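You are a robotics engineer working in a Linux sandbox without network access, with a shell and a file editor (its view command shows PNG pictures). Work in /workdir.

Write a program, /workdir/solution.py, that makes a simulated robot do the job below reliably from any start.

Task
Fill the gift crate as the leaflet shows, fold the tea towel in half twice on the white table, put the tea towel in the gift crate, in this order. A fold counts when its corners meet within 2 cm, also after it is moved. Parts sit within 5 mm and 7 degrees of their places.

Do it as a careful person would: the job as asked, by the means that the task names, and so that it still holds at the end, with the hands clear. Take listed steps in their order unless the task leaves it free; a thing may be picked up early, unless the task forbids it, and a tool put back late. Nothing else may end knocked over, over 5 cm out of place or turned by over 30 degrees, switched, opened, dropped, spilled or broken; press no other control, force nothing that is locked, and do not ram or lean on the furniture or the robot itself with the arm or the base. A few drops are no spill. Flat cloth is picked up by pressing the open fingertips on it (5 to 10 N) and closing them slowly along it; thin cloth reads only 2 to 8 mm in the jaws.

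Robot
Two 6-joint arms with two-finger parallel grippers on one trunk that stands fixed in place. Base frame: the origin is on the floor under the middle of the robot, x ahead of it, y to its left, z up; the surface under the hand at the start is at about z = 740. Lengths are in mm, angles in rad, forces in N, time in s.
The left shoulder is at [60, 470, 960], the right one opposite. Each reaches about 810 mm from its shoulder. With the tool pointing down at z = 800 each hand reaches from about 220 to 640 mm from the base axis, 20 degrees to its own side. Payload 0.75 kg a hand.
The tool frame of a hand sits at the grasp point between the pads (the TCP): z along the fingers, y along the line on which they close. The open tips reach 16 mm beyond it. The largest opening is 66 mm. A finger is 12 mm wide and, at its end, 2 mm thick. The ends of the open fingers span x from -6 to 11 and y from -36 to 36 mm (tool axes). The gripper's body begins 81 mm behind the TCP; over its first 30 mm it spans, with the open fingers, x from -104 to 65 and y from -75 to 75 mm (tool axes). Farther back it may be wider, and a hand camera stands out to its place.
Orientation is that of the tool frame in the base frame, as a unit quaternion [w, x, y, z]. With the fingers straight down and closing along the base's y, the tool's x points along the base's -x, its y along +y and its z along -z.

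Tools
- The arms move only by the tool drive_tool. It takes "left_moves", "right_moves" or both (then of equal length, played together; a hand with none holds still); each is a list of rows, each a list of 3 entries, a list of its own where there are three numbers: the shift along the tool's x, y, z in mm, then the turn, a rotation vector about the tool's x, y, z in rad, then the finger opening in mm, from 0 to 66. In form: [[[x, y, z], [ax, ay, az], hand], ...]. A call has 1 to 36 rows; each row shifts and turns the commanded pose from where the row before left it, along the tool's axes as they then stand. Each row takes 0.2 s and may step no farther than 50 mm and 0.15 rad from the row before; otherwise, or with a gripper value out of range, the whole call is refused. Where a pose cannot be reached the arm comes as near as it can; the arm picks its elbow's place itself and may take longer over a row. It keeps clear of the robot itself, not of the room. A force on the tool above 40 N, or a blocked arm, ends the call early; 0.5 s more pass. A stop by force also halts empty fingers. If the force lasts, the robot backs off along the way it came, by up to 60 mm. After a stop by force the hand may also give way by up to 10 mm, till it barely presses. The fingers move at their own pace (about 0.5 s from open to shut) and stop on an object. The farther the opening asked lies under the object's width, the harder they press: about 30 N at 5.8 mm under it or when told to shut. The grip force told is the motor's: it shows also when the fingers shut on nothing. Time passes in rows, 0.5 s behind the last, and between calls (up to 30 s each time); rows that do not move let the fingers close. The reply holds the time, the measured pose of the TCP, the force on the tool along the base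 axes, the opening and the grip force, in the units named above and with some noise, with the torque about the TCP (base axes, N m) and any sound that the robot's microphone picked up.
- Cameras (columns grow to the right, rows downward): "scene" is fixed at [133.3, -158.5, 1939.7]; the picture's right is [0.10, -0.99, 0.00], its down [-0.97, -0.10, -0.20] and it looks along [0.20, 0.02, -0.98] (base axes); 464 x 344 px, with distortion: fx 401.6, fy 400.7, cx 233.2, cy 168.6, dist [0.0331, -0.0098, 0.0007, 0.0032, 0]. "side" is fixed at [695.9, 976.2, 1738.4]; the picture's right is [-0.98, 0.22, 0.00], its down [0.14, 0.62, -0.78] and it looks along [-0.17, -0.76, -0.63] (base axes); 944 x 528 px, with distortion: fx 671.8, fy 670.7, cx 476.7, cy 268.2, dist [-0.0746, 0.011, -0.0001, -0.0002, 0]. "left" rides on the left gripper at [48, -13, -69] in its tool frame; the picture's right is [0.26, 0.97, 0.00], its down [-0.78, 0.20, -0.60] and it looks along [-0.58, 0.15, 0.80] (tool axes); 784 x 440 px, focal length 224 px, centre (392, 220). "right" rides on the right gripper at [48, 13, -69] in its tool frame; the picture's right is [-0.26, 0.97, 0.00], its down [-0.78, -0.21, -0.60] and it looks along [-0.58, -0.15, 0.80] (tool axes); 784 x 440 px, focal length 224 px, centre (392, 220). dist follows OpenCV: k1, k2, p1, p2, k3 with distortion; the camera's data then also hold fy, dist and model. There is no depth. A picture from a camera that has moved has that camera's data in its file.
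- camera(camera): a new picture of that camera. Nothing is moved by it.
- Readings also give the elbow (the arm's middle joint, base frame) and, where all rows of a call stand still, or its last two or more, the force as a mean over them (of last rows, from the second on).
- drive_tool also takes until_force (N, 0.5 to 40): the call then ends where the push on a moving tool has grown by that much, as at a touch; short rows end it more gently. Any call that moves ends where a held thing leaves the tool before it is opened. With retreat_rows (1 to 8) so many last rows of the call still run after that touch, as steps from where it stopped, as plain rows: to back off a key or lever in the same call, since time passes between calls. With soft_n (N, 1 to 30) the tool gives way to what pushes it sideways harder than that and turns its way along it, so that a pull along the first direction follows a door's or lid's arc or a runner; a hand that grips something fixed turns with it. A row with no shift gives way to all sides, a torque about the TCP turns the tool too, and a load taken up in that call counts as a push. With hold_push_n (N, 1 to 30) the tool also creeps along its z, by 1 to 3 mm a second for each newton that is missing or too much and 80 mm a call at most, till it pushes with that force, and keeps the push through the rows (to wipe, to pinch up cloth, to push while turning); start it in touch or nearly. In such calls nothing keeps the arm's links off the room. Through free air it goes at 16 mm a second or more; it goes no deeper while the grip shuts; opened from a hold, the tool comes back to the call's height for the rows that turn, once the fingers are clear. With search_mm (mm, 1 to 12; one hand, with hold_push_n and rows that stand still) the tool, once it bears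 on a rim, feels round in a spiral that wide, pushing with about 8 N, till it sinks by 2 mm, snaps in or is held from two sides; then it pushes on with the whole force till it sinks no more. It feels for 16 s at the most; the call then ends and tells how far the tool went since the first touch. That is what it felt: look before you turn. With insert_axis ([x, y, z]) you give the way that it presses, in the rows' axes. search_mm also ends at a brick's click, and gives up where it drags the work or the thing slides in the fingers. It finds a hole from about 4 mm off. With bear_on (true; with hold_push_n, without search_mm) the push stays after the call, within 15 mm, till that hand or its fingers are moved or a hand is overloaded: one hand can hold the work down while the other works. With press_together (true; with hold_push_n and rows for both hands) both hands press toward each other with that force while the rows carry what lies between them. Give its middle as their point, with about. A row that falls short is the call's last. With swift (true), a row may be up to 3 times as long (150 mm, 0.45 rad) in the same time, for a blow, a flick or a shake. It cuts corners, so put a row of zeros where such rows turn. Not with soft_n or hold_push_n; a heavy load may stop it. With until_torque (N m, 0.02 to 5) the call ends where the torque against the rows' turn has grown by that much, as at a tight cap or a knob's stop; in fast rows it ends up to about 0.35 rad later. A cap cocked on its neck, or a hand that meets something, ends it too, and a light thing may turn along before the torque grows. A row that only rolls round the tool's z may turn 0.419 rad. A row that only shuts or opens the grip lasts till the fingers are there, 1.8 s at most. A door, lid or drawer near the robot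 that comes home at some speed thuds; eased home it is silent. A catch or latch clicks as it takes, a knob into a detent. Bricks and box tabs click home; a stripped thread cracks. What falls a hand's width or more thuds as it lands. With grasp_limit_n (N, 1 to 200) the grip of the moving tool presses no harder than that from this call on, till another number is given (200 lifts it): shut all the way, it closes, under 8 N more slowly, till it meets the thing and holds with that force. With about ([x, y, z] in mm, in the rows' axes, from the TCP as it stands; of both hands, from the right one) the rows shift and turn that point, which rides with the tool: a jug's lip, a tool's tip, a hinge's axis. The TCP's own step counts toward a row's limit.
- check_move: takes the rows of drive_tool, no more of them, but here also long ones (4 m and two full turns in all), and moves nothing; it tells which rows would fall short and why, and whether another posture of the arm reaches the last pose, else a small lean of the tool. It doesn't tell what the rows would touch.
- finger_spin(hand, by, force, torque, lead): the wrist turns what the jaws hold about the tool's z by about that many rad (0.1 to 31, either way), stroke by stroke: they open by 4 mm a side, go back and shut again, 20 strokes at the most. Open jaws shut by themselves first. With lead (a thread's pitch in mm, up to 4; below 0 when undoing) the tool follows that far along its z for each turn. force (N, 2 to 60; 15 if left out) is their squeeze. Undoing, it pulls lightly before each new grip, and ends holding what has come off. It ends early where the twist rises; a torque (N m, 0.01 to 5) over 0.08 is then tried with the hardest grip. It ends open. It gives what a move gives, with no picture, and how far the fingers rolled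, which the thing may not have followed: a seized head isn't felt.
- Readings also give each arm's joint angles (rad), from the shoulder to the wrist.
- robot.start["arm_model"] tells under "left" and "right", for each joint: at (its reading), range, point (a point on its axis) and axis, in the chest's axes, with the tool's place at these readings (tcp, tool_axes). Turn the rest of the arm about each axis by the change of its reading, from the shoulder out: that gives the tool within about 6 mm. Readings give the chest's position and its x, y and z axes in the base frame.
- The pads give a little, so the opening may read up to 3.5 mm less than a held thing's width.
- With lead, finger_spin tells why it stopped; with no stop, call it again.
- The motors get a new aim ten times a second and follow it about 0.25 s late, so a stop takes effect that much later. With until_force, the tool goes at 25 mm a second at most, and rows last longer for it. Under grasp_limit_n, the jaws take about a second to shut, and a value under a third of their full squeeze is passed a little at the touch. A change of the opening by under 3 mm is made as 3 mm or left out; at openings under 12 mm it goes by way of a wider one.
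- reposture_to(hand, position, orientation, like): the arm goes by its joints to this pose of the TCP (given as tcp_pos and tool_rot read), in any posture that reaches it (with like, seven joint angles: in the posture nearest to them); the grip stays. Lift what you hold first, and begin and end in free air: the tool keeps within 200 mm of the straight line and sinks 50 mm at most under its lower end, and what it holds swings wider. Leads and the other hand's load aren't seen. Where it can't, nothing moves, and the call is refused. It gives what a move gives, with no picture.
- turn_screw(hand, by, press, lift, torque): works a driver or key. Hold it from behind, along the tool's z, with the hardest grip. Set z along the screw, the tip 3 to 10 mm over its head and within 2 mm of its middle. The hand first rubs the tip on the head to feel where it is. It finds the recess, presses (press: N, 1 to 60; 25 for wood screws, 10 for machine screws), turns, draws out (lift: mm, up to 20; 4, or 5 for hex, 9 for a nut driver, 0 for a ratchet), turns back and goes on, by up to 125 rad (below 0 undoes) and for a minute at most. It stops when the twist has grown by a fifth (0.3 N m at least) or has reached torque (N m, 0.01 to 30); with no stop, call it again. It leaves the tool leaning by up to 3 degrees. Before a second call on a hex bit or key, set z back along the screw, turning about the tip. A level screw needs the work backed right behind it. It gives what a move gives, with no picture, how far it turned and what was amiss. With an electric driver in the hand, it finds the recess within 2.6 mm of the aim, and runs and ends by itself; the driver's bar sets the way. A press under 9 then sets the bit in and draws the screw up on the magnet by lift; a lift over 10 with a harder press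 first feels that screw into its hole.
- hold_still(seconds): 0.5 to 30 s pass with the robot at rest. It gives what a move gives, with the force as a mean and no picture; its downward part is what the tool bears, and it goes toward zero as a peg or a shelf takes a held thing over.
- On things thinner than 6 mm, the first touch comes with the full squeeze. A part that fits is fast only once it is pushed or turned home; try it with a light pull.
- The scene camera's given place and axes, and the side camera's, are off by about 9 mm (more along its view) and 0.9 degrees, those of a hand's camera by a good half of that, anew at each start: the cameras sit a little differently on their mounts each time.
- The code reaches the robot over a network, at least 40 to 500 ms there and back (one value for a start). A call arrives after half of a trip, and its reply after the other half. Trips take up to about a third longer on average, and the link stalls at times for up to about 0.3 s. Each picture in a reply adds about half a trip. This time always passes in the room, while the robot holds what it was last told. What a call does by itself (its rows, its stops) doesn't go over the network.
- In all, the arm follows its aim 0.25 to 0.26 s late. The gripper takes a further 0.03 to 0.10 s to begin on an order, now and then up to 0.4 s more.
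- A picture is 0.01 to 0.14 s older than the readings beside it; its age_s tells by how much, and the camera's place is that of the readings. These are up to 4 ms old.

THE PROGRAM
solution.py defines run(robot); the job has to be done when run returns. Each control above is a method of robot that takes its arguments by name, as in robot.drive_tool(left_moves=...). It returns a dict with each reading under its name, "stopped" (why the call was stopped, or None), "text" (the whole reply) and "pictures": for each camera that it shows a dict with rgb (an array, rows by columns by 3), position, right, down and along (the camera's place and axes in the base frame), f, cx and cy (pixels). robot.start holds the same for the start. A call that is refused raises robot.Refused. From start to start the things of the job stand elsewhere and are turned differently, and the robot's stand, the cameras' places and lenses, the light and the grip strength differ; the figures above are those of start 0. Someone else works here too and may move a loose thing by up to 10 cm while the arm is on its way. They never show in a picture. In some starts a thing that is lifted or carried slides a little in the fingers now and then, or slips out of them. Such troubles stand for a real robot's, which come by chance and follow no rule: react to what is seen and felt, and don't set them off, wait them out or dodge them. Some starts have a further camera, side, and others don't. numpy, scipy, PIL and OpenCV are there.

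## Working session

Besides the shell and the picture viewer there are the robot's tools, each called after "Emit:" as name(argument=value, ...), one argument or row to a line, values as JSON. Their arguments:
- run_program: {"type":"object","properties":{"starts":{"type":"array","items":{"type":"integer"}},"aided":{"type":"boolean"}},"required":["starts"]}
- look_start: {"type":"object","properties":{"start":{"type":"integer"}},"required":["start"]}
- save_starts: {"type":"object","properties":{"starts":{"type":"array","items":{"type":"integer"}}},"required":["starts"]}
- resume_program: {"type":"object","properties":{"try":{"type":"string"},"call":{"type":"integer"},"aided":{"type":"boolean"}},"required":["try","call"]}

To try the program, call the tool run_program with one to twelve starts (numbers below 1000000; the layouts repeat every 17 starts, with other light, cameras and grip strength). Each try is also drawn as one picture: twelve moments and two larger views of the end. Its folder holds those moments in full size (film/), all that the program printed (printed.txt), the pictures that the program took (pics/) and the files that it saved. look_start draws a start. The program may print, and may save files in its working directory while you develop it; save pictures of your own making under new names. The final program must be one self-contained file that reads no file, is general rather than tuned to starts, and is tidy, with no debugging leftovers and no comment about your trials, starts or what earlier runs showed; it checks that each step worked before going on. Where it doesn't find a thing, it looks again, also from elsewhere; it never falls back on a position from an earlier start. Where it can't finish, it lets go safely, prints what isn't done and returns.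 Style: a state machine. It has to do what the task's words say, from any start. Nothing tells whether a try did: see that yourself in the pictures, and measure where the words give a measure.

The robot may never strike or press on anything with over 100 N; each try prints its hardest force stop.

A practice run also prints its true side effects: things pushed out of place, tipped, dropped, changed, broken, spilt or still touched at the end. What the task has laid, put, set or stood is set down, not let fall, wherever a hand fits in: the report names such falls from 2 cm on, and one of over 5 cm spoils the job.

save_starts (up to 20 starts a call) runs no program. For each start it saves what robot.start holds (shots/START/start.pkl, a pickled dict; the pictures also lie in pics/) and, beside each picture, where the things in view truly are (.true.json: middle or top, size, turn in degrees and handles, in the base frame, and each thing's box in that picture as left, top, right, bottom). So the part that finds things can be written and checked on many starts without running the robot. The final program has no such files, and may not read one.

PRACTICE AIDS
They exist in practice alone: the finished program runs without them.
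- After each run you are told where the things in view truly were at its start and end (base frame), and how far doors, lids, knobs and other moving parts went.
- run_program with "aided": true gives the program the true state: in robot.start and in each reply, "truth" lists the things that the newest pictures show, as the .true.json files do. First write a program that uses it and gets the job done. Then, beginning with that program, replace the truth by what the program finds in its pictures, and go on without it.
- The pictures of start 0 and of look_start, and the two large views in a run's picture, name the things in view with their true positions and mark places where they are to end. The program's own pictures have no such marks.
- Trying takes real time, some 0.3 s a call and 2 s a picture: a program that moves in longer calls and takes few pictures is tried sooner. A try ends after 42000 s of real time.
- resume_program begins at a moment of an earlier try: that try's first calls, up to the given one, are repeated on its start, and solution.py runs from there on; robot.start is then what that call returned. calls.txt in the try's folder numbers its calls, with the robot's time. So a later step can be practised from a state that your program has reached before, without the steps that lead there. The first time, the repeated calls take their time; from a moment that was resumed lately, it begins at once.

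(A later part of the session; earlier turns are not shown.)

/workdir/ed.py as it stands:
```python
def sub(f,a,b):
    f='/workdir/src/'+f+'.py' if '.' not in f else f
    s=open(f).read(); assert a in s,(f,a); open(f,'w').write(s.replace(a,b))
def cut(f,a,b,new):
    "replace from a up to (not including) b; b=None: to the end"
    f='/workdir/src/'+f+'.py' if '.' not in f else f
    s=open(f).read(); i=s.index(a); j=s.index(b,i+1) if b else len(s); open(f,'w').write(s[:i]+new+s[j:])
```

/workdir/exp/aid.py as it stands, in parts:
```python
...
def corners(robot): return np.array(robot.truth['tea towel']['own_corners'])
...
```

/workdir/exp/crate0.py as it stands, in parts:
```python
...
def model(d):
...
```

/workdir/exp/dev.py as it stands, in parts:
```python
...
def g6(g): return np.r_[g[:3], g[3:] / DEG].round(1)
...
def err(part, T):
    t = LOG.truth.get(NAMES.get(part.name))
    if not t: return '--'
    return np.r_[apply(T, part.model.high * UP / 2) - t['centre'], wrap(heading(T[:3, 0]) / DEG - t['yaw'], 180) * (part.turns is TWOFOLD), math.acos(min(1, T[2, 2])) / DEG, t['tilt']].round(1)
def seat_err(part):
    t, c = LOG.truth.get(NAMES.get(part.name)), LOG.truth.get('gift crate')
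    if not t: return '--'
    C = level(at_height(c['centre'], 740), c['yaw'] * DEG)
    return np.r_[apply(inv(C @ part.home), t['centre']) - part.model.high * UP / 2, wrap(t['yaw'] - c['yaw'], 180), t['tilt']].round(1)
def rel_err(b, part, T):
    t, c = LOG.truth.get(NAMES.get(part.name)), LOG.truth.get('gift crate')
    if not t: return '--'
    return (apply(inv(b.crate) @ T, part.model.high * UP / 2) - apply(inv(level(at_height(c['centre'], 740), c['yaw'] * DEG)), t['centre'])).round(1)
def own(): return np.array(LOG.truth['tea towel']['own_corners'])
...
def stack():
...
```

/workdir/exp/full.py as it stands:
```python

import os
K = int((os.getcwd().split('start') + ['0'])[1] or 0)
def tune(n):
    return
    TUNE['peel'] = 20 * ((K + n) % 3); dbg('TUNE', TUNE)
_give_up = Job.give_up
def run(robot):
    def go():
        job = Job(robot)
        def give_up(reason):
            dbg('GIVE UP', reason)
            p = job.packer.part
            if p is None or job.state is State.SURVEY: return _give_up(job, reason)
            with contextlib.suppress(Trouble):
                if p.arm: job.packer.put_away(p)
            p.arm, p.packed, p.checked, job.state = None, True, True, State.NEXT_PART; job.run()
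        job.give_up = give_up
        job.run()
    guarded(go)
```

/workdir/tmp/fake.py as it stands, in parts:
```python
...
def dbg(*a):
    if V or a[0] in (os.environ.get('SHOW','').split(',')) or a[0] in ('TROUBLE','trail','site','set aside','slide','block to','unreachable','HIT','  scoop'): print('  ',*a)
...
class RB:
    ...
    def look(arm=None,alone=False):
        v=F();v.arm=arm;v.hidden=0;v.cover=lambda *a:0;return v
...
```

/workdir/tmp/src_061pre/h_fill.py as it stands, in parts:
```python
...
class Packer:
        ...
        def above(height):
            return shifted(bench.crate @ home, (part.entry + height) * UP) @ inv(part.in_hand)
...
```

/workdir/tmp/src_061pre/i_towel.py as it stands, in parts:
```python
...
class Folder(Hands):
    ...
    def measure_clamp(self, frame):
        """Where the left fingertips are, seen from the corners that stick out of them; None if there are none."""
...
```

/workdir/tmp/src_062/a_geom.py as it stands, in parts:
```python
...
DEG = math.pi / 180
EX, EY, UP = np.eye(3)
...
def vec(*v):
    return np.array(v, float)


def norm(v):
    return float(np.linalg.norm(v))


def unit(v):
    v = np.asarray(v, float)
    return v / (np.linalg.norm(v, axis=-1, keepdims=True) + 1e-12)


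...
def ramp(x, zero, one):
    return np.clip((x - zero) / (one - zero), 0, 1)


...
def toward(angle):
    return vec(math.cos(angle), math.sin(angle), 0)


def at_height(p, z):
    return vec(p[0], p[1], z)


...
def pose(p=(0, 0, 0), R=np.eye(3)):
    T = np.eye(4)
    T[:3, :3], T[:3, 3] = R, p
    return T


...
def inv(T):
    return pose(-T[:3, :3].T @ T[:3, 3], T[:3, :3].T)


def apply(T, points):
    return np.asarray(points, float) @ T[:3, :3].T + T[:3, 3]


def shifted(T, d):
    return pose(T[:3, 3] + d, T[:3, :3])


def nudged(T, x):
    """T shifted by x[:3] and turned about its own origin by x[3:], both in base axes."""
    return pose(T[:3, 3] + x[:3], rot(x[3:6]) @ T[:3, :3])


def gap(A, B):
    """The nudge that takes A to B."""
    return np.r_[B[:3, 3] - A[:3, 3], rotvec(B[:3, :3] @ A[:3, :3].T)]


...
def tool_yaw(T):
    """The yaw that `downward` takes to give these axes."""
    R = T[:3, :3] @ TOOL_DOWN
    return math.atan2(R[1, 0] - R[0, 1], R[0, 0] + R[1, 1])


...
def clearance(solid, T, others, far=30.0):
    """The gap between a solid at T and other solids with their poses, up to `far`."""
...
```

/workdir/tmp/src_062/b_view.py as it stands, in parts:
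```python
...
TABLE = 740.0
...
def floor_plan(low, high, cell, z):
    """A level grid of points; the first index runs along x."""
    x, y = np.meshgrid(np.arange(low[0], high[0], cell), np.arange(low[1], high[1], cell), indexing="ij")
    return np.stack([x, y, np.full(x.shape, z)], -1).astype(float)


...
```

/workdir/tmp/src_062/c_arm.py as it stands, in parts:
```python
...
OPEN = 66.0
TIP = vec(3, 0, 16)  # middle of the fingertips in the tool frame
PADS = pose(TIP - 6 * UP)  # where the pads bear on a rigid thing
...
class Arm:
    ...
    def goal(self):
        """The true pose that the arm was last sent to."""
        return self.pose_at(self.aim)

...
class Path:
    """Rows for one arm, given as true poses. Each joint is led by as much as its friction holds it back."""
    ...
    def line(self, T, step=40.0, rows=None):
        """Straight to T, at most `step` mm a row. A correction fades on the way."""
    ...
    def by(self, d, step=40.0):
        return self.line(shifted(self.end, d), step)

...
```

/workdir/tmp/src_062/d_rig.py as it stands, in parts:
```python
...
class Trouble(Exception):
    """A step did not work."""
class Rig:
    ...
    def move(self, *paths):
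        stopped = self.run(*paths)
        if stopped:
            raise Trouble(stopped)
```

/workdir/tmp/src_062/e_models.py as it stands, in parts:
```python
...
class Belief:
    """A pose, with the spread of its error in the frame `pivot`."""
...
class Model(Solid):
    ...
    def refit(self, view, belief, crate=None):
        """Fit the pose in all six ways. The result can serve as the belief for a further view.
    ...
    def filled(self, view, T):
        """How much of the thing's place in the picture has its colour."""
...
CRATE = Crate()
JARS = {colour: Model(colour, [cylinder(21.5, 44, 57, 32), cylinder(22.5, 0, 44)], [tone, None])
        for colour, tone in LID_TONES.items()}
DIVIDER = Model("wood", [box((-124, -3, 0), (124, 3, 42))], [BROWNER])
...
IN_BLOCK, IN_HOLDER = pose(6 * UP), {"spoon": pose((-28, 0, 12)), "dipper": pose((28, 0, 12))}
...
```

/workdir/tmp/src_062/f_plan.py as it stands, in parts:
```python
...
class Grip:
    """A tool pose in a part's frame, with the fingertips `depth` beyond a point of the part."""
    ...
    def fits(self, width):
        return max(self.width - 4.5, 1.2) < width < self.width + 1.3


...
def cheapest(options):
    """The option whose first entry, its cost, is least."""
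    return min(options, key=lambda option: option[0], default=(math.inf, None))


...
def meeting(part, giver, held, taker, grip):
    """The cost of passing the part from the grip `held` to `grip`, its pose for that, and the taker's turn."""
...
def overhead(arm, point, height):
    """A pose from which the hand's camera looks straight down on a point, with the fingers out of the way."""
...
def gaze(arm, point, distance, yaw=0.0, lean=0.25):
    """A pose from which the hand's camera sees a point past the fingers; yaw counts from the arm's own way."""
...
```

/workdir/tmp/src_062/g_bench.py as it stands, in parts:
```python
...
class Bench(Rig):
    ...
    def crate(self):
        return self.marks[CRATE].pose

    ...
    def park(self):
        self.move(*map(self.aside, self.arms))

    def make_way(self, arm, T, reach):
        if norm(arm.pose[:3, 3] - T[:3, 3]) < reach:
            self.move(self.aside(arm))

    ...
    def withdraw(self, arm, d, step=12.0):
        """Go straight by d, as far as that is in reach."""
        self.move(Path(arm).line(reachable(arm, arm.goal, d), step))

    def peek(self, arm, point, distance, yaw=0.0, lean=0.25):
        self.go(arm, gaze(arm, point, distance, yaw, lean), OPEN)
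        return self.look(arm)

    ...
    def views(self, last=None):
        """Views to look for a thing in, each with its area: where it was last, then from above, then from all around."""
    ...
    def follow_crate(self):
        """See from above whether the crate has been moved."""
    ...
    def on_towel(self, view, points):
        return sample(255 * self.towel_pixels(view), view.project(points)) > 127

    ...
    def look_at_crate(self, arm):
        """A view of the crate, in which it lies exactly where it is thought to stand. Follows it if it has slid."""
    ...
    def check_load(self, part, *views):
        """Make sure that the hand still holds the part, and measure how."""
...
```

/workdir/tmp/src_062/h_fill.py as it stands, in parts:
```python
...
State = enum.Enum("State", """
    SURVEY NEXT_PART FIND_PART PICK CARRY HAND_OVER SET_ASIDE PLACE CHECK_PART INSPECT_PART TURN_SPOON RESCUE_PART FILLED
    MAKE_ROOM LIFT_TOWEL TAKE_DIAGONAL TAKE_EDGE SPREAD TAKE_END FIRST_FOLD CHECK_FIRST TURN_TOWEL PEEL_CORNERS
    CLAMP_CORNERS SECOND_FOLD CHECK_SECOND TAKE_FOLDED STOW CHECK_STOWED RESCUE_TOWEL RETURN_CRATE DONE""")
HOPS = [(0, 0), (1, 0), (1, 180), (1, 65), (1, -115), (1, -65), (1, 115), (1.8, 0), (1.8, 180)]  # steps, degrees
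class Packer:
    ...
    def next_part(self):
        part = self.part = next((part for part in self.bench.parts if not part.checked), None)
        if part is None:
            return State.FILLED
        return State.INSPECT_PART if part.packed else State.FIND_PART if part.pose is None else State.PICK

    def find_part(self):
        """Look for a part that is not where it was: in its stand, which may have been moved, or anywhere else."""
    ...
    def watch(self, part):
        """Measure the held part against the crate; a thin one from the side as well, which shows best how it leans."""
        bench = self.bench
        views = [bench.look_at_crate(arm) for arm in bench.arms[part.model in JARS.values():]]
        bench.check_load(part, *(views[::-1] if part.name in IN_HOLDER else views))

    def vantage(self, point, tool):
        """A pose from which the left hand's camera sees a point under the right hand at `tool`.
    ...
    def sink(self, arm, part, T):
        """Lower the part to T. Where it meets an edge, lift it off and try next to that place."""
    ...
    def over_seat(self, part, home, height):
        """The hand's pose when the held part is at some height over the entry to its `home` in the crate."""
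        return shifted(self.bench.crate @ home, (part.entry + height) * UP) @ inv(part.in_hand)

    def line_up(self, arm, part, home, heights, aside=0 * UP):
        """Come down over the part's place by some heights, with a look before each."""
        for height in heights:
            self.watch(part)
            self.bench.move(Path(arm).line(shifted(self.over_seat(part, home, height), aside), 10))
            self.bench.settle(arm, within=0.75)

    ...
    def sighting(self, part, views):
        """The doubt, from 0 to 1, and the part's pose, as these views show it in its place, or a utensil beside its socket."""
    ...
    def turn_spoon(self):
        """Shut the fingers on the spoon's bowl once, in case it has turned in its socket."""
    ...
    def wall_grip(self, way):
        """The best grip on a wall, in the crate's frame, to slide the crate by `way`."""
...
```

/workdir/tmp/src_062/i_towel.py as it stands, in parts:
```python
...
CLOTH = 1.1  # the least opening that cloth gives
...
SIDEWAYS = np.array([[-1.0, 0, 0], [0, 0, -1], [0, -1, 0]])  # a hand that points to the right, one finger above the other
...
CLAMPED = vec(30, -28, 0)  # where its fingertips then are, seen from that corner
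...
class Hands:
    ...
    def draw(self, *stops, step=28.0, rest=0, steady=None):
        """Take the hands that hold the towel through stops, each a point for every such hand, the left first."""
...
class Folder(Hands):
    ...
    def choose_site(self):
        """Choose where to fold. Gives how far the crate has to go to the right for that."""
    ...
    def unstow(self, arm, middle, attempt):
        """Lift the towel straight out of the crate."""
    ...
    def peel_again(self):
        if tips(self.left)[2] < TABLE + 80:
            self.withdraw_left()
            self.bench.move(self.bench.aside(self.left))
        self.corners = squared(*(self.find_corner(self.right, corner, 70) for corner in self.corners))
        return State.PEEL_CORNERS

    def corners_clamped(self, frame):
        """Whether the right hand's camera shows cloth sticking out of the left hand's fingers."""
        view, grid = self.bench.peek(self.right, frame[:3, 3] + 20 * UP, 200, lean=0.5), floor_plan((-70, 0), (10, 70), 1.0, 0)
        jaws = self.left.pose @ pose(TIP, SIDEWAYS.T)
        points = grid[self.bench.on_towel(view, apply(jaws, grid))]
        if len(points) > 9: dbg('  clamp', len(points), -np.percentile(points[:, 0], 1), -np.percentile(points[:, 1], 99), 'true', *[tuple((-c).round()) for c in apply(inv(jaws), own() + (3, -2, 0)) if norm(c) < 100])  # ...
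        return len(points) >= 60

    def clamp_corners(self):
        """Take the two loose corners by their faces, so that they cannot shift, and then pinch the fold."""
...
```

```bash
cd /workdir; W=200 ./dd.sh 061 '^.{0,14}(FLAT|DROPPED|CLAMPED|  clamp|SET|LEFT OFF|CHECK2|STOWED)' | sed -e 's/\[\([0-9]*\) [0-9]*s\]/\1/' | cut -c1-200 | head -120; sed -n 268,278p src/h_fill.py
```

```text
377 521 FLAT [66.0,65.6] (294,-4,1) (298,-10,7) (6,-5,14) (-1,-3,1) left (4,-5,6) right (7,-2,13)
377 539 DROPPED [66.0,17.7] (287,0,1) (291,-5,8) (13,6,30) (20,7,1) left (4,-5,7) right (-7,-1,29)
377 541 CLAMPED [2.0,17.7] (287,0,1) (291,-5,7) (4,2,30) (-1,4,22) left (4,-5,6) right (5,-2,8)
377 566 SET [-1.45 0.06 0. ] [2.0,4.1] (-1,-7,1) (2,-12,8) (-13,-6,34) (-2,-16,39) L2 (4,-5,7) L3 (-12,0,33) L4 (0,-9,38) max 39
377 571 LEFT OFF [13.9,0.0] (-1,-5,1) (3,-9,5) (-8,4,11) (-1,0,19) L2 (4,-4,4) L3 (-7,8,10) L4 (0,5,18) max 18
377 579 CHECK2 0.12 top [ -70. -107.] outline [ -66. -111.] 8 ref [ -68. -102.] true (-68,-97,1) (-72,-93,5) (-61,-105,11) (-68,-102,19) L2 (4,-4,4) L3 (-7,8,10) L4 (0,5,18) max 18
377 590 CHECK2 0.17 top [ -46. -102.] outline [ -71. -109.] 8 ref [-108. 58.] true (-71,-98,1) (-74,-94,3) (-65,-107,9) (-72,-104,15) L2 (4,3,2) L3 (-9,-6,8) L4 (-6,1,14) max 16
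377 617 STOWED L2 (1,-14,1) L3 (-11,-15,2) L4 (-2,-13,10) max 18
377 621 CHECK2 0.15 top [-81. -86.] outline [-95. -84.] 10 ref [-408. 25.] true (-92,-82,8) (-78,-81,9) (-77,-93,10) (-79,-84,18) L2 (1,-14,1) L3 (-11,-15,2) L4 (-2,-13,10) max 18
378 552 FLAT [66.0,66.0] (299,-9,2) (302,-6,5) (10,-1,3) (2,-4,1) left (3,3,3) right (8,3,2)
378 567 DROPPED [66.0,18.3] (295,-6,2) (298,-4,5) (21,11,12) (26,9,5) left (3,2,3) right (-5,2,7)
378 569 CLAMPED [2.1,18.3] (295,-6,2) (298,-4,5) (10,7,31) (6,4,27) left (3,2,3) right (4,3,4)
378 599 SET [-0.79 0.41 0. ] [2.1,5.1] (-1,-4,2) (1,-2,4) (-11,0,35) (0,-9,39) L2 (2,2,2) L3 (-10,3,33) L4 (1,-5,37) max 37
378 604 LEFT OFF [14.1,0.0] (0,-2,2) (2,0,4) (-4,16,2) (1,8,7) L2 (2,2,2) L3 (-5,17,0) L4 (1,10,5) max 17
378 612 CHECK2 0.09 top [ -70. -105.] outline [ -70. -107.] 5 ref [-69. -93.] true (-69,-92,2) (-72,-94,4) (-66,-108,2) (-71,-103,7) L2 (3,2,2) L3 (-4,16,0) L4 (1,11,5) max 16
378 638 STOWED L2 (7,-7,1) L3 (3,9,0) L4 (1,8,4) max 16
378 642 CHECK2 0.08 top [-78. -95.] outline [-78. -94.] 3 ref [ -59. -454.] true (-79,-81,8) (-85,-74,9) (-82,-90,8) (-80,-89,12) L2 (7,-7,1) L3 (3,9,0) L4 (1,8,4) max 16
378 821 FLAT [65.7,66.0] (302,-8,1) (305,-9,2) (9,1,7) (3,-5,1) left (3,-1,1) right (6,6,6)
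378 838 DROPPED [65.7,17.4] (295,-7,1) (298,-8,2) (16,-31,6) (27,-53,1) left (3,-1,1) right (-12,21,5)
378 840 CLAMPED [2.7,17.4] (295,-7,1) (298,-8,2) (16,-9,28) (11,-36,5) left (3,-1,1) right (4,27,23)
378 850 FLAT [13.8,66.0] (295,-1,1) (298,-2,2) (6,-5,6) (0,-16,1) left (3,-1,1) right (6,11,5)
378 868 DROPPED [65.7,17.7] (287,-1,1) (289,-2,2) (10,-20,1) (20,-49,1) left (2,-1,1) right (-10,30,0)
378 870 CLAMPED [2.7,17.7] (287,-1,1) (289,-1,2) (0,-12,23) (0,-32,1) left (2,0,1) right (0,20,22)
378 899 SET [0.49 0.54 0. ] [2.7,2.7] (0,-6,1) (2,-7,1) (-1,-14,29) (3,-44,25) L2 (3,-1,0) L3 (0,-8,28) L4 (7,-38,24) max 45
378 904 LEFT OFF [13.8,0.0] (0,-5,1) (4,-6,2) (-8,4,5) (4,-29,18) L2 (4,-1,1) L3 (-8,8,4) L4 (6,-24,17) max 37
378 912 CHECK2 0.09 top [-34. -90.] outline [ -58. -111.] 9 ref [ -65. -103.] true (-64,-99,1) (-68,-99,2) (-57,-108,5) (-68,-77,17) L2 (4,0,1) L3 (-7,8,4) L4 (6,-22,16) max 34
378 941 STOWED L2 (3,-7,1) L3 (-8,9,7) L4 (-8,-4,15) max 20
378 945 CHECK2 0.11 top [ -48. -106.] outline [ -48. -118.] 5 ref [ -49. -465.] true (-57,-102,7) (-60,-95,8) (-49,-111,14) (-49,-98,22) L2 (3,-7,1) L3 (-8,9,7) L4 (-8,-4,15) max 20
379 511 FLAT [66.1,66.1] (296,-13,1) (293,-5,1) (12,3,3) (3,-5,1) left (-4,8,0) right (8,9,2)
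379 528 DROPPED [66.1,18.2] (291,-13,1) (288,-5,1) (15,-20,20) (30,-53,1) left (-4,8,0) right (-17,32,19)
379 530 CLAMPED [3.1,18.2] (291,-13,1) (288,-5,1) (11,-15,15) (22,-47,3) left (-4,8,0) right (-13,32,12)
379 540 FLAT [14.0,66.1] (278,21,1) (273,28,1) (0,-1,1) (13,-50,2) left (-4,8,0) right (-10,50,-1)
379 559 DROPPED [65.3,18.5] (280,20,1) (275,27,1) (4,-19,33) (41,-52,1) left (-4,8,0) right (-34,35,32)
379 561 CLAMPED [9.7,18.5] (280,20,1) (275,27,1) (0,5,21) (27,-50,1) left (-4,8,0) right (-23,56,20)
379 591 SET [0.43 1.24 0. ] [2.9,4.7] (3,-8,1) (2,-1,1) (-2,-25,36) (-43,-63,9) L2 (-2,7,0) L3 (-4,-17,35) L4 (-43,-58,8) max 77
379 596 LEFT OFF [13.9,0.0] (7,-3,1) (6,5,3) (-5,38,1) (-15,32,23) L2 (-1,8,2) L3 (-14,41,0) L4 (-24,34,22) max 47
379 604 CHECK2 0.18 top [ -63. -115.] outline [ -67. -119.] 10 ref [-75. -79.] true (-81,-73,1) (-81,-81,3) (-75,-116,1) (-64,-112,21) L2 (-1,8,2) L3 (-14,41,0) L4 (-24,35,20) max 46
379 615 CHECK2 0.17 top [ -50. -120.] outline [ -54. -123.] 6 ref [-92. 54.] true (-66,-76,1) (-66,-85,3) (-58,-119,1) (-48,-114,17) L2 (-9,0,2) L3 (-43,-8,0) L4 (-38,-18,16) max 44
379 642 STOWED L2 (-15,-17,-2) L3 (-40,-31,-2) L4 (-39,-35,16) max 54
379 646 CHECK2 0.33 top [ -37. -128.] outline [ -35. -132.] 8 ref [-426. 143.] true (-68,-78,9) (-53,-95,7) (-43,-122,7) (-39,-122,25) L2 (-15,-17,-2) L3 (-40,-31,-2) L4 (-39,-35,16) max 54
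379 837 FLAT [65.9,66.1] (299,-6,4) (299,-7,9) (8,-1,11) (4,-1,2) left (0,-1,5) right (4,0,9)
379 854 DROPPED [65.9,18.2] (294,0,4) (293,-1,9) (20,15,12) (21,15,8) left (-1,-1,5) right (-1,0,4)
379 856 CLAMPED [2.3,18.2] (294,0,4) (293,-1,9) (8,8,33) (5,7,26) left (-1,-1,5) right (3,1,7)
379 886 SET [-0.58 -0.54 0. ] [2.5,4.9] (3,-1,3) (3,-1,8) (-16,2,36) (-5,-7,36) L2 (0,0,5) L3 (-19,2,33) L4 (-7,-6,33) max 38
379 891 LEFT OFF [14.2,0.0] (5,0,2) (5,0,6) (-6,20,2) (0,14,11) L2 (0,0,4) L3 (-12,19,0) L4 (-6,13,9) max 22
379 899 CHECK2 0.12 top [ -65. -108.] outline [ -64. -112.] 8 ref [-68. -93.] true (-73,-94,2) (-73,-94,6) (-63,-114,1) (-68,-107,10) L2 (0,0,4) L3 (-12,19,-1) L4 (-6,13,8) max 23
379 910 CHECK2 0.15 top [ -66. -108.] outline [ -67. -107.] 11 ref [-101. 60.] true (-72,-90,2) (-72,-90,7) (-62,-110,2) (-64,-105,11) L2 (0,0,5) L3 (-19,-11,0) L4 (-14,-8,9) max 22
379 937 STOWED L2 (-1,3,4) L3 (-20,-12,2) L4 (-20,-18,3) max 28
379 941 CHECK2 0.13 top [ -46. -109.] outline [ -46. -114.] 10 ref [-420. 149.] true (-62,-84,8) (-65,-85,12) (-53,-106,10) (-47,-106,11) L2 (-1,3,4) L3 (-20,-12,2) L4 (-20,-18,3) max 28
380 112 == SET_ASIDE
380 519 FLAT [66.0,66.0] (301,-6,1) (301,1,3) (12,-1,2) (5,-8,1) left (0,7,2) right (7,7,1)
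380 537 DROPPED [66.0,18.1] (291,-1,1) (292,6,3) (26,2,9) (23,-12,1) left (1,7,2) right (3,14,8)
380 539 CLAMPED [2.2,18.1] (291,-1,1) (292,6,3) (6,0,25) (5,-10,7) left (1,7,2) right (1,10,18)
380 570 SET [-1.4 0.7 0. ] [2.2,2.5] (1,-10,1) (2,-3,3) (-6,-9,31) (-4,-32,35) L2 (0,7,2) L3 (-7,0,30) L4 (1,-22,34) max 43
380 575 LEFT OFF [14.2,0.0] (1,-8,1) (3,-1,3) (-5,6,8) (0,-13,21) L2 (0,7,2) L3 (-9,13,7) L4 (0,-5,20) max 23
380 583 CHECK2 0.12 top [-74. -89.] outline [ -73. -105.] 9 ref [-74. -98.] true (-74,-90,1) (-77,-97,3) (-71,-105,7) (-72,-86,20) L2 (0,7,2) L3 (-9,12,6) L4 (0,-5,19) max 23
380 612 STOWED L2 (5,4,2) L3 (-1,5,8) L4 (8,-10,19) max 22
380 616 CHECK2 0.14 top [-62. -80.] outline [-62. -95.] 6 ref [-209. -482.] true (-58,-86,8) (-64,-86,10) (-60,-90,16) (-59,-73,27) L2 (5,4,2) L3 (-1,5,8) L4 (8,-10,19) max 22
382 522 FLAT [65.8,65.9] (299,3,2) (301,-1,2) (3,0,3) (0,-1,2) left (2,-4,0) right (3,1,1)
382 543 DROPPED [65.8,18.2] (293,3,2) (295,-1,3) (41,-14,55) (8,-3,1) left (2,-4,1) right (33,-11,54)
382 545 CLAMPED [2.1,18.2] (293,3,2) (295,-1,3) (64,-6,30) (2,-2,19) left (2,-4,1) right (62,-5,11)
382 575 SET [-3.79 4.64 0. ] [1.9,4.2] (-2,4,2) (0,1,3) (-48,3,17) (0,-10,35) L2 (2,-3,1) L3 (-46,-4,15) L4 (3,-14,33) max 53
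382 580 LEFT OFF [13.9,0.0] (-5,8,2) (-3,5,3) (-51,7,4) (3,3,23) L2 (2,-3,1) L3 (-46,-5,2) L4 (8,-5,21) max 57
382 588 CHECK2 0.13 top [-77. -93.] outline [-74. -94.] 9 ref [-73. -92.] true (-72,-96,2) (-74,-93,3) (-27,-103,4) (-78,-90,21) L2 (2,-3,1) L3 (-46,-5,2) L4 (7,-4,19) max 55
382 616 STOWED L2 (1,-8,1) L3 (-18,9,0) L4 (6,-1,22) max 34
382 620 CHECK2 0.19 top [ -68. -108.] outline [ -63. -108.] 10 ref [ -6. -466.] true (-66,-102,8) (-69,-95,9) (-47,-108,8) (-72,-103,30) L2 (1,-8,1) L3 (-18,9,0) L4 (6,-1,22) max 34
382 952 FLAT [65.8,65.4] (300,5,1) (299,2,5) (8,1,5) (3,-1,2) left (-2,-3,4) right (5,1,3)
382 969 DROPPED [65.8,18.6] (294,8,1) (292,6,4) (14,-13,35) (20,-4,14) left (-2,-2,3) right (-6,-9,21)
382 971 CLAMPED [2.2,18.6] (294,8,1) (292,6,4) (11,-4,29) (7,2,21) left (-2,-2,3) right (3,-6,8)
382 1003 SET [-0.3 0.86 0. ] [2.2,6.1] (2,-1,1) (0,-4,5) (-13,-4,28) (1,-10,33) L2 (-2,-3,4) L3 (-15,-4,27) L4 (-1,-9,32) max 33
382 1008 LEFT OFF [14.2,0.0] (1,0,1) (0,-1,3) (-14,6,4) (-3,3,7) L2 (-1,-1,2) L3 (-16,5,3) L4 (-4,2,6) max 17
382 1016 CHECK2 0.09 top [ -67. -105.] outline [ -68. -107.] 5 ref [ -71. -103.] true (-72,-102,1) (-71,-101,3) (-58,-109,4) (-69,-105,7) L2 (-1,-2,2) L3 (-15,5,3) L4 (-4,2,6) max 16
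382 1042 STOWED L2 (0,-9,2) L3 (-9,-2,5) L4 (-9,-2,10) max 13
382 1046 CHECK2 0.08 top [ -50. -108.] outline [ -56. -110.] 3 ref [ -12. -472.] true (-62,-112,7) (-64,-103,9) (-54,-108,12) (-54,-108,17) L2 (0,-9,2) L3 (-9,-2,5) L4 (-9,-2,10) max 13
383 1101 FLAT [65.9,65.7] (297,0,4) (292,-1,5) (11,-2,14) (3,0,6) left (-5,0,1) right (8,-2,8)
383 1119 DROPPED [65.9,17.9] (288,3,3) (285,2,4) (75,-20,12) (20,9,6) left (-3,-1,1) right (55,-29,6)
383 1121 CLAMPED [1.7,17.9] (288,3,3) (285,2,4) (75,-21,7) (11,5,30) left (-3,-1,1) right (64,-26,-23)
383 1131 FLAT [13.9,65.5] (288,15,3) (285,14,4) (59,-11,24) (0,0,5) left (-3,-1,1) right (58,-16,19)
383 1148 DROPPED [65.9,18.4] (290,15,3) (287,14,4) (84,-29,6) (22,11,7) left (-3,0,1) right (58,-45,-1)
383 1150 CLAMPED [1.7,18.4] (290,15,3) (287,14,4) (77,-24,10) (12,5,30) left (-3,0,1) right (63,-34,-20)
383 1160 FLAT [13.9,65.9] (288,11,3) (285,10,4) (7,-9,22) (-1,0,6) left (-3,0,1) right (7,-10,16)
383 1178 DROPPED [65.9,18.1] (281,12,3) (277,12,4) (10,-7,38) (4,-1,1) left (-4,0,1) right (5,-7,37)
383 1180 CLAMPED [2.3,18.1] (281,12,3) (277,12,4) (6,-14,35) (10,2,9) left (-4,0,1) right (-6,-15,26)
383 1206 SET [2.3,3.8] (2,2,3) (2,3,5) (-7,-4,21) (-6,-22,42) L2 (0,1,2) L3 (-9,-6,18) L4 (-8,-24,39) max 46
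383 1211 LEFT OFF [14.2,0.0] (3,3,1) (2,3,3) (-6,5,4) (4,-3,18) L2 (-1,0,2) L3 (-9,2,3) L4 (1,-6,17) max 18
383 1219 CHECK2 0.31 top [-74. -96.] outline [-71. -99.] 5 ref [-68. -95.] true (-70,-98,1) (-70,-98,3) (-64,-100,3) (-72,-93,17) L2 (0,0,2) L3 (-7,2,2) L4 (1,-5,16) max 17
383 1246 STOWED L2 (3,0,1) L3 (0,1,2) L4 (-5,2,11) max 12
383 1250 CHECK2 0.32 top [ -47. -110.] outline [ -50. -111.] 7 ref [ -89. -445.] true (-53,-106,7) (-56,-105,8) (-53,-107,9) (-49,-108,18) L2 (3,0,1) L3 (0,1,2) L4 (-5,2,11) max 12
385 165 == SET_ASIDE
385 1293 FLAT [65.8,66.1] (298,-5,1) (298,1,3) (11,2,4) (3,-3,1) left (0,6,2) right (8,5,3)
385 1310 DROPPED [65.8,17.6] (290,-4,1) (290,1,3) (9,-14,9) (8,-22,1) left (0,5,2) right (1,8,8)
385 1312 CLAMPED [3.1,17.6] (290,-4,1) (290,1,3) (4,-8,26) (-3,-14,11) left (0,5,2) right (7,6,15)
385 1337 SET [-1.04 0.53 0. ] [3.1,5.3] (1,-5,1) (1,0,3) (-8,-9,27) (6,-28,24) L2 (0,5,2) L3 (-8,-5,26) L4 (8,-22,23) max 35
385 1342 LEFT OFF [14.0,0.0] (0,-3,1) (1,1,3) (-7,4,4) (5,-11,11) L2 (0,4,2) L3 (-8,6,3) L4 (6,-8,10) max 21
385 1350 CHECK2 0.19 top [-34. -89.] outline [ -61. -104.] 7 ref [ -61. -101.] true (-62,-97,1) (-63,-101,3) (-55,-104,4) (-68,-89,11) L2 (0,4,2) L3 (-8,6,3) L4 (6,-8,10) max 21
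385 1377 STOWED L2 (9,-8,-1) L3 (7,-5,0) L4 (17,-11,2) max 20
385 1381 CHECK2 0.08 top [-91. -90.] outline [-95. -92.] 7 ref [ -35. -458.] true (-75,-97,9) (-85,-89,8) (-83,-92,9) (-93,-87,11) L2 (9,-8,-1) L3 (7,-5,0) L4 (17,-11,2) max 20
385 1528 FLAT [65.8,65.8] (298,0,1) (300,-2,2) (9,0,6) (1,-2,2) left (2,-2,1) right (8,2,4)
385 1545 DROPPED [65.8,18.2] (290,5,1) (292,3,2) (19,8,23) (44,2,20) left (2,-2,1) right (-25,7,3)
385 1547 CLAMPED [2.2,18.2] (290,5,1) (292,3,2) (14,6,33) (10,5,26) left (2,-2,1) right (4,1,7)
385 1557 FLAT [14.3,65.8] (289,3,1) (292,2,2) (6,-3,6) (4,-6,1) left (2,-2,1) right (2,3,5)
385 1575 DROPPED [66.1,18.2] (288,4,1) (290,3,2) (17,-4,28) (21,6,1) left (2,-1,1) right (-5,-10,27)
385 1577 CLAMPED [2.5,18.2] (288,4,1) (290,3,2) (26,-2,31) (13,5,13) left (2,-1,1) right (12,-8,18)
385 1602 SET [-0.32 0.8 0. ] [2.8,5.0] (0,-1,1) (2,-3,2) (-22,-6,32) (-2,-20,41) L2 (2,-2,1) L3 (-22,-4,31) L4 (-3,-19,40) max 44
385 1607 LEFT OFF [13.7,0.0] (0,0,3) (2,-2,3) (-22,5,6) (-7,-1,25) L2 (2,-2,0) L3 (-22,6,3) L4 (-7,-1,22) max 25
385 1615 CHECK2 0.38 top [-41. -96.] outline [ -66. -102.] 8 ref [ -66. -102.] true (-67,-101,3) (-69,-99,3) (-44,-106,5) (-58,-101,24) L2 (2,-2,0) L3 (-22,6,2) L4 (-9,0,21) max 25
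385 1642 STOWED L2 (5,-3,0) L3 (-18,8,7) L4 (-8,7,11) max 26
385 1646 CHECK2 0.12 top [ -60. -112.] outline [ -75. -103.] 12 ref [ -35. -454.] true (-70,-100,10) (-75,-97,10) (-52,-107,17) (-62,-106,21) L2 (5,-3,0) L3 (-18,8,7) L4 (-8,7,11) max 26
386 855 FLAT [66.0,66.0] (296,-4,1) (300,0,2) (12,3,2) (1,-4,1) left (4,4,1) right (11,6,1)
386 872 DROPPED [66.0,17.9] (287,1,1) (291,6,3) (18,11,13) (29,6,1) left (4,5,2) right (-11,5,12)
386 874 CLAMPED [2.3,17.9] (287,1,1) (291,6,3) (6,2,32) (1,-3,23) left (4,5,2) right (5,5,9)
386 904 SET [-2.09 3.11 0. ] [2.2,4.8] (-4,0,1) (0,4,3) (-12,-5,32) (-3,-18,38) L2 (3,5,2) L3 (-7,-6,31) L4 (4,-17,37) max 41
386 909 LEFT OFF [14.2,0.0] (-5,3,1) (-1,8,3) (-6,7,7) (3,-2,16) L2 (3,6,2) L3 (-2,4,6) L4 (9,-3,15) max 17
386 917 CHECK2 0.13 top [-73. -92.] outline [-72. -99.] 7 ref [-69. -97.] true (-66,-96,1) (-70,-101,3) (-65,-101,7) (-74,-91,16) L2 (3,6,2) L3 (-2,4,6) L4 (9,-3,15) max 17
386 944 STOWED L2 (7,0,1) L3 (8,0,4) L4 (17,-13,10) max 23
386 948 CHECK2 0.09 top [-80. -92.] outline [-84. -95.] 10 ref [ -1. -467.] true (-65,-102,7) (-72,-103,8) (-73,-103,11) (-83,-91,17) L2 (7,0,1) L3 (8,0,4) L4 (17,-13,10) max 23
387 539 FLAT [66.0,66.0] (293,-7,1) (289,4,1) (0,-2,2) (-2,-11,1) left (-4,11,0) right (2,9,1)
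387 557 DROPPED [66.0,17.9] (285,-4,1) (283,7,1) (13,10,1) (13,5,1) left (-1,11,0) right (0,5,0)
387 559 CLAMPED [2.1,17.9] (285,-4,1) (283,7,1) (-4,11,28) (-6,1,22) left (-1,11,0) right (2,9,6)
387 584 SET [0.01 1.51 0. ] [1.9,5.7] (2,-12,1) (1,-1,1) (-3,-13,41) (-1,-25,47) L2 (-2,11,0) L3 (-5,-1,40) L4 (-3,-13,46) max 51
        spots, space = FLOOR[::8, ::8].reshape(-1, 3), room[::8, ::8].ravel()
        cost = np.linalg.norm(spots - wish, axis=1) + 300 * ramp(space, 75, 30) + 1e4 * (space < 26)
        attitudes = [ROUND[:1]] * (part.model in JARS.values()) + [[turn @ part.model.lying for turn in ROUND[::3]]]
        for attitude in attitudes:
            for spot, turn in itertools.product(spots[np.argsort(cost)[:70]], attitude):
                if at_floor(room, spot + apply(turn, part.model.points)).min() > 5:
                    T = access(part.arm, part, pose(spot) @ turn, part.grip, part.grip.wide, bench.obstacles())[1]
                    if T is not None:
                        yield T

    def put_down(self, part, T):
```

```bash
cd /workdir; cp -r src tmp/src_062b 2>/dev/null; sed -n 250,262p src/h_fill.py; ./e.sh <<'E'
# ---- towel
sub('i_towel', '''CLAMPED = vec(30, -28, 0)  # where its fingertips then are, seen from that corner
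''', '')
sub('i_towel', '''        self.place = None  # the pose of the folded''', '''        self.clamped = None  # where the left hand's fingertips hold the two loose corners, seen from those
        self.place = None  # the pose of the folded''')
sub('i_towel', '''        left, right = self.corners
        pinches = self.meeting([left._replace(tip=left.tip + 7 * unit(left.tip - right.tip)), right], -1)
''', '''        across = unit(self.corners[0].tip - self.corners[1].tip)
        pinches = self.meeting([corner._replace(tip=corner.tip + out * across) for corner, out in zip(self.corners, (7, -5))], 3)
''')
sub('i_towel', '''        # The cloth gathers between the hands. Some of that is of use on the right, where the second fold evens it out.
''', '''        # The cloth gathers between the hands, so they aim a little wide.
''')
cut('i_towel', '''    def corners_clamped(self, frame):''', '''    def clamp_corners(self):''', '''    def measure_clamp(self, frame):
        """How far the right hand's camera shows the corners to stick out of the left hand's fingers, or None."""
        view, grid = self.bench.peek(self.right, frame[:3, 3] + 20 * UP, 200, lean=0.5), floor_plan((-70, 0), (10, 70), 1.0, 0)
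        jaws = self.left.pose @ pose(TIP, SIDEWAYS.T)
        points = grid[self.bench.on_towel(view, apply(jaws, grid))]
        if len(points) > 9: dbg('  clamp', len(points), -np.percentile(points[:, 0], 1), -np.percentile(points[:, 1], 99), 'true', *[tuple((-c).round()) for c in apply(inv(jaws), own() + (3, -2, 0)) if norm(c) < 100])  # DEV
        if len(points) < 60:
            return None
        x, y = np.clip(np.percentile(abs(points[:, :2]), 99, axis=0), (18, 21), (42, 40))
        return vec(30 + 0.8 * (x - 28), -28 - 1.3 * (y - 26), 0)

''')
sub('i_towel', '''        if left.width < CLOTH or not self.corners_clamped(frame):
            return self.peel_again()
''', '''        self.clamped = self.measure_clamp(frame) if left.width > CLOTH else None
        if self.clamped is None:
            return self.peel_again()
''')
sub('i_towel', '''CLAMPED[1] - (facing < 0) * 2''', '''self.clamped[1] - (facing < 0) * 2''')
sub('i_towel', '''((CLAMPED[0] + short) * facing''', '''((self.clamped[0] + short) * facing''')
sub('i_towel', '''                self.unstow(arm, middle, attempt)
            else:
''', '''                self.unstow(arm, middle, attempt)
                if self.yaws:
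                    return State.RESCUE_TOWEL
            else:
''')
sub('i_towel', '''                    self.draw([at_height(middle, TABLE + 220)], step=35)
            if self.yaws:
                return State.TAKE_DIAGONAL
''', '''                    self.draw([at_height(middle, TABLE + 220)], step=35)
                    return State.TAKE_DIAGONAL
''')
# ---- fill
sub('h_fill', '''INSPECT_PART TURN_SPOON RESCUE_PART FILLED''', '''INSPECT_PART RESCUE_PART''')
sub('h_fill', ''' RESCUE_TOWEL RETURN_CRATE DONE''', ''' RESCUE_TOWEL DONE''')
cut('h_fill', '''    def next_part(self):''', '''    def find_part(self):''', '')
cut('h_fill', '''    def turn_spoon(self):''', '''    def wall_grip(self, way):''', '')
sub('h_fill', '''            bench.withdraw(arm, 45 * (UP if arm is part.arm else -arm.goal[:3, 2]))
''', '''            if arm.pose[2, 3] < TABLE + 150:
                with contextlib.suppress(Trouble):
                    bench.withdraw(arm, 45 * (UP if arm is part.arm else -arm.goal[:3, 2]))
''')
sub('h_fill', '''        views = [bench.look_at_crate(arm) for arm in bench.arms[part.model in JARS.values():]]
        bench.check_load(part, *(views[::-1] if part.name in IN_HOLDER else views))
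''', '''        bench.check_load(part, *map(bench.look_at_crate, bench.arms[part.model in JARS.values():]))
''')
sub('h_fill', '''    def vantage(self, point, tool):
        """A pose from which the left hand's camera sees a point under the right hand at `tool`.
''', '''    def vantage(self, point, tool, nearest):
        """A pose from which the left hand's camera sees a point under the right hand at `tool`.
''')
sub('h_fill', '''for distance in range(200, 460, 40)''', '''for distance in range(nearest, 470, 40)''')
sub('h_fill', '''self.vantage(turned[:3, 3] + 45 * UP, above), OPEN)''', '''self.vantage(turned[:3, 3] + 45 * UP, above, 300 if part.model is DIVIDER else 200), OPEN)''')
cut('h_fill', '''        for steps, angle in HOPS[:1] + HOPS:''', '''    def sink(self''', '''        for steps, angle in HOPS[:1] + HOPS:
            hop = 1.7 * steps * toward(tool_yaw(arm.goal) + angle * DEG)
            self.line_up(arm, part, home, (6, 3), hop)
            for depth in (9, 14):  # beside the socket, the wall of a bay lets it sink a little way
                bench.move(Path(arm).line(shifted(self.over_seat(part, home, -depth), hop), 2))
                dbg('  plant', steps, angle, g6(gap(self.over_seat(part, home, 0), arm.pose)), arm.force, seat_err(part))  # DEV
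                if gap(self.over_seat(part, home, -depth), arm.pose)[2] > 4.5:
                    break
            else:
                self.watch(part)
                dbg('  foot', gap(bench.crate @ home, arm.pose @ part.in_hand)[:3])  # DEV
                if norm(gap(bench.crate @ home, arm.pose @ part.in_hand)[:2]) < 6.5:
                    return
            bench.move(Path(arm).by((depth + 8) * UP, 5))
        raise Trouble("it does not go in")

''')
cut('h_fill', '''        bench.make_way(self.left, bench.crate @ part.home, 450)
        for yaw, lean in''', '''            views.append(bench.look_at_crate(arm))''', '''        bench.make_way(self.left, bench.crate @ part.home, 450)
        place = (bench.crate @ part.home)[:3, 3]
        if part.model in JARS.values():
            poses = [overhead(arm, place + y * EY, 235) for y in (50, -50, 0)]
        else:
            poses = [gaze(arm, place, 230 + part.model.high[2], yaw, lean) for yaw, lean in ((-0.7, 0.4), (0.7, 0.4), (0, 0.1))]
        for T in poses:
            bench.go(arm, T, OPEN)
''')
sub('h_fill', '''sightings.append(self.sighting(part, views[-3:]))''', '''sightings.append(self.sighting(part, views))''')
sub('h_fill', '''        """Look at a packed part from above. Unless''', '''        """Look at a packed part from above. Unless''')
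sub('h_fill', '''    def slide_crate(self, place):''', '''    def can_slide(self, way):
        """Whether the crate, slid by `way`, would keep clear of the towel and of the parts that are not in it yet."""
        bench = self.bench
        loose = [(part.model, part.pose) for part in bench.parts if not part.packed]
        if any(T is None for _, T in loose):
            return False
        room = [clearance(CRATE, shifted(bench.crate, share * way), loose + bench.heap) for share in np.linspace(0, 1, 9)]
        return min(room) > min(room[0] - 3, 25)

    def slide_crate(self, place):''')
sub('f_plan', '''    jar += [Grip((0, 0, 50), 0, lean, 44, lean / 10, final=False, depth=4) for lean in (65, 74)]
''', '''    jar += [Grip((0, 0, 52), 0, 50, 44, 6 - depth / 3, final=False, depth=depth) for depth in (3, -4)]  # far away, by the lid
''')
sub('f_plan', '''        self.arm = self.grip = self.in_hand = None
''', '''        self.arm = self.grip = self.in_hand = None
        self.carried = None  # how it sat in the hand before it came to the crate
''')
cut('g_bench', '''    def check_load(self, part, *views):''', None, '''    def check_load(self, part, *views):
        """Make sure that the hand still holds the part, and measure how: in free air, or in some views of the crate."""
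        arm, grip, options = part.arm, part.grip.tool @ PADS, []
        if not part.grip.fits(arm.width):
            raise Trouble("it is not in the fingers")
        masked = [self.masked(view, part) for view in views or [self.look(arm)]]
        for held, trust in [(part.in_hand, 0)] + [(part.carried, 0.04)] * bool(views):
            slip = gap(PADS, held @ grip) * (1, 0, 1, 0, 1, 0)  # it can move only in the plane of the pads
            belief = Belief(arm.pose @ nudged(PADS, slip) @ inv(grip), (2.5, 0.6, 2.5), (0.015, 0.05, 0.015), arm.pose @ PADS)
            merits = []
            for view in masked + masked[:-1]:
                fit = part.model.refit(view, belief, self.crate if views else None)
                dbg('  load', view.arm.side, part.name, arm.width, fit.count, fit.merit, g6(fit.x), 'err', err(part, fit.pose), rel_err(self, part, fit.pose))  # DEV
                merits.append(fit.merit)
                if fit.merit > 0.35 + 0.35 * ramp(norm(fit.x[3:]), 0.06, 0.14):
                    belief = fit
            options.append((1 - np.mean(merits[-2:]) - trust, belief.pose))
        part.in_hand = inv(arm.pose) @ cheapest(options)[1]
        if not views:
            part.carried = part.in_hand
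''')
# ---- job
sub('j_job', '''        self.crate_place = None  # where the crate belongs while it stands aside
''', '')
sub('j_job', '''(packer.next_part, State.RESCUE_PART)''', '''(self.next_part, State.RESCUE_PART)''')
sub('j_job', '''            State.TURN_SPOON: (packer.turn_spoon, State.RESCUE_PART),
''', '')
sub('j_job', '''            State.FILLED: (self.filled, State.FILLED),
''', '')
sub('j_job', '''            State.RETURN_CRATE: (self.return_crate, State.RETURN_CRATE),
''', '')
cut('j_job', '''    def filled(self):''', '''    def give_up(self''', '''    def next_part(self):
        """Go on with the first part that has not been seen in its place, and after the last one with the towel."""
        bench = self.bench
        part = next((part for part in bench.parts if not part.checked), None)
        if part is None and self.folder.stowed:
            bench.park()
            dbg('END', [seat_err(p) for p in self.bench.parts], stack())  # DEV
            return State.DONE
        if part is None:
            return State.MAKE_ROOM
        self.packer.part, shift = part, self.folder.choose_site()
        if part.packed:
            return State.INSPECT_PART
        if shift and part.model is not DIVIDER and not self.folder.stowed and self.packer.can_slide(-shift * EY):
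            return State.MAKE_ROOM  # the emptier it is, the less can wander in it
        return State.FIND_PART if part.pose is None else State.PICK

    def make_room(self):
        """Slide the crate aside if the towel needs its place."""
        bench = self.bench
        bench.follow_crate()
        shift = self.folder.choose_site()
        if shift:
            self.packer.slide_crate(bench.crate[:3, 3] - shift * EY)
        return State.LIFT_TOWEL if all(part.checked for part in bench.parts) else State.NEXT_PART

''')
sub('j_job', '''        remedies += [self.folder.rescue_towel] * bool(self.folder.yaws) + [self.return_crate] * (self.crate_place is not None)
        for remedy in remedies + [bench.park]:''', '''        for remedy in remedies + [self.folder.rescue_towel] * bool(self.folder.yaws) + [bench.park]:''')
sub('j_job', '''        undone += ["the crate is not back in its place"] * (self.crate_place is not None)
''', '')
E
cat ed.py; grep -n "crate_place\|FILLED\|TURN_SPOON\|RETURN_CRATE\|CLAMPED\[" src/*.py exp/dev.py exp/full.py tmp/fake.py | cut -c1-160
```

```text
        plan = handover(part, giver, [(0, part.grip)], taker, self.placings(part))
        if plan[1] is None:
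            return State.SET_ASIDE
        _, _, (_, grip, _), T, turn = plan
        dbg('hand over', gs(grip), plan[0], T[:3, 3], heading(T[:3, 0]), heading(turn[:3, 0]))  # DEV
        bench.make_way(taker, T, 250)
        bench.go(giver, T @ inv(part.in_hand))
        bench.check_load(part)
        held = self.close_in(taker, part, grip, giver.pose @ part.in_hand @ turn, 4.0, 0.025)
        bench.squeeze(giver, part.grip.wide)
        part.arm, part.grip, part.in_hand = taker, grip, held
        bench.move(Path(giver).line(backed(giver.goal, 50), 25))
        return State.PLACE
def sub(f,a,b):
    f='/workdir/src/'+f+'.py' if '.' not in f else f
    s=open(f).read(); assert a in s,(f,a); open(f,'w').write(s.replace(a,b))
def cut(f,a,b,new):
    "replace from a up to (not including) b; b=None: to the end"
    f='/workdir/src/'+f+'.py' if '.' not in f else f
    s=open(f).read(); i=s.index(a); j=s.index(b,i+1) if b else len(s); open(f,'w').write(s[:i]+new+s[j:])
exp/dev.py:26:             fix=[b.fixtures[m] for m in (HOLDER, LEAFLET, BLOCK) if m in b.fixtures], crate_place=job.crate_place, heap=b.heap[0][0].parts[0] if 
exp/dev.py:53:    job.state = State[d['state']]; job.crate_place = d.get('crate_place')
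tmp/fake.py:28:                a.width=max(a.opening,r.w.get(a,8 if job.state.name in('MAKE_ROOM','RETURN_CRATE') else 2))
```

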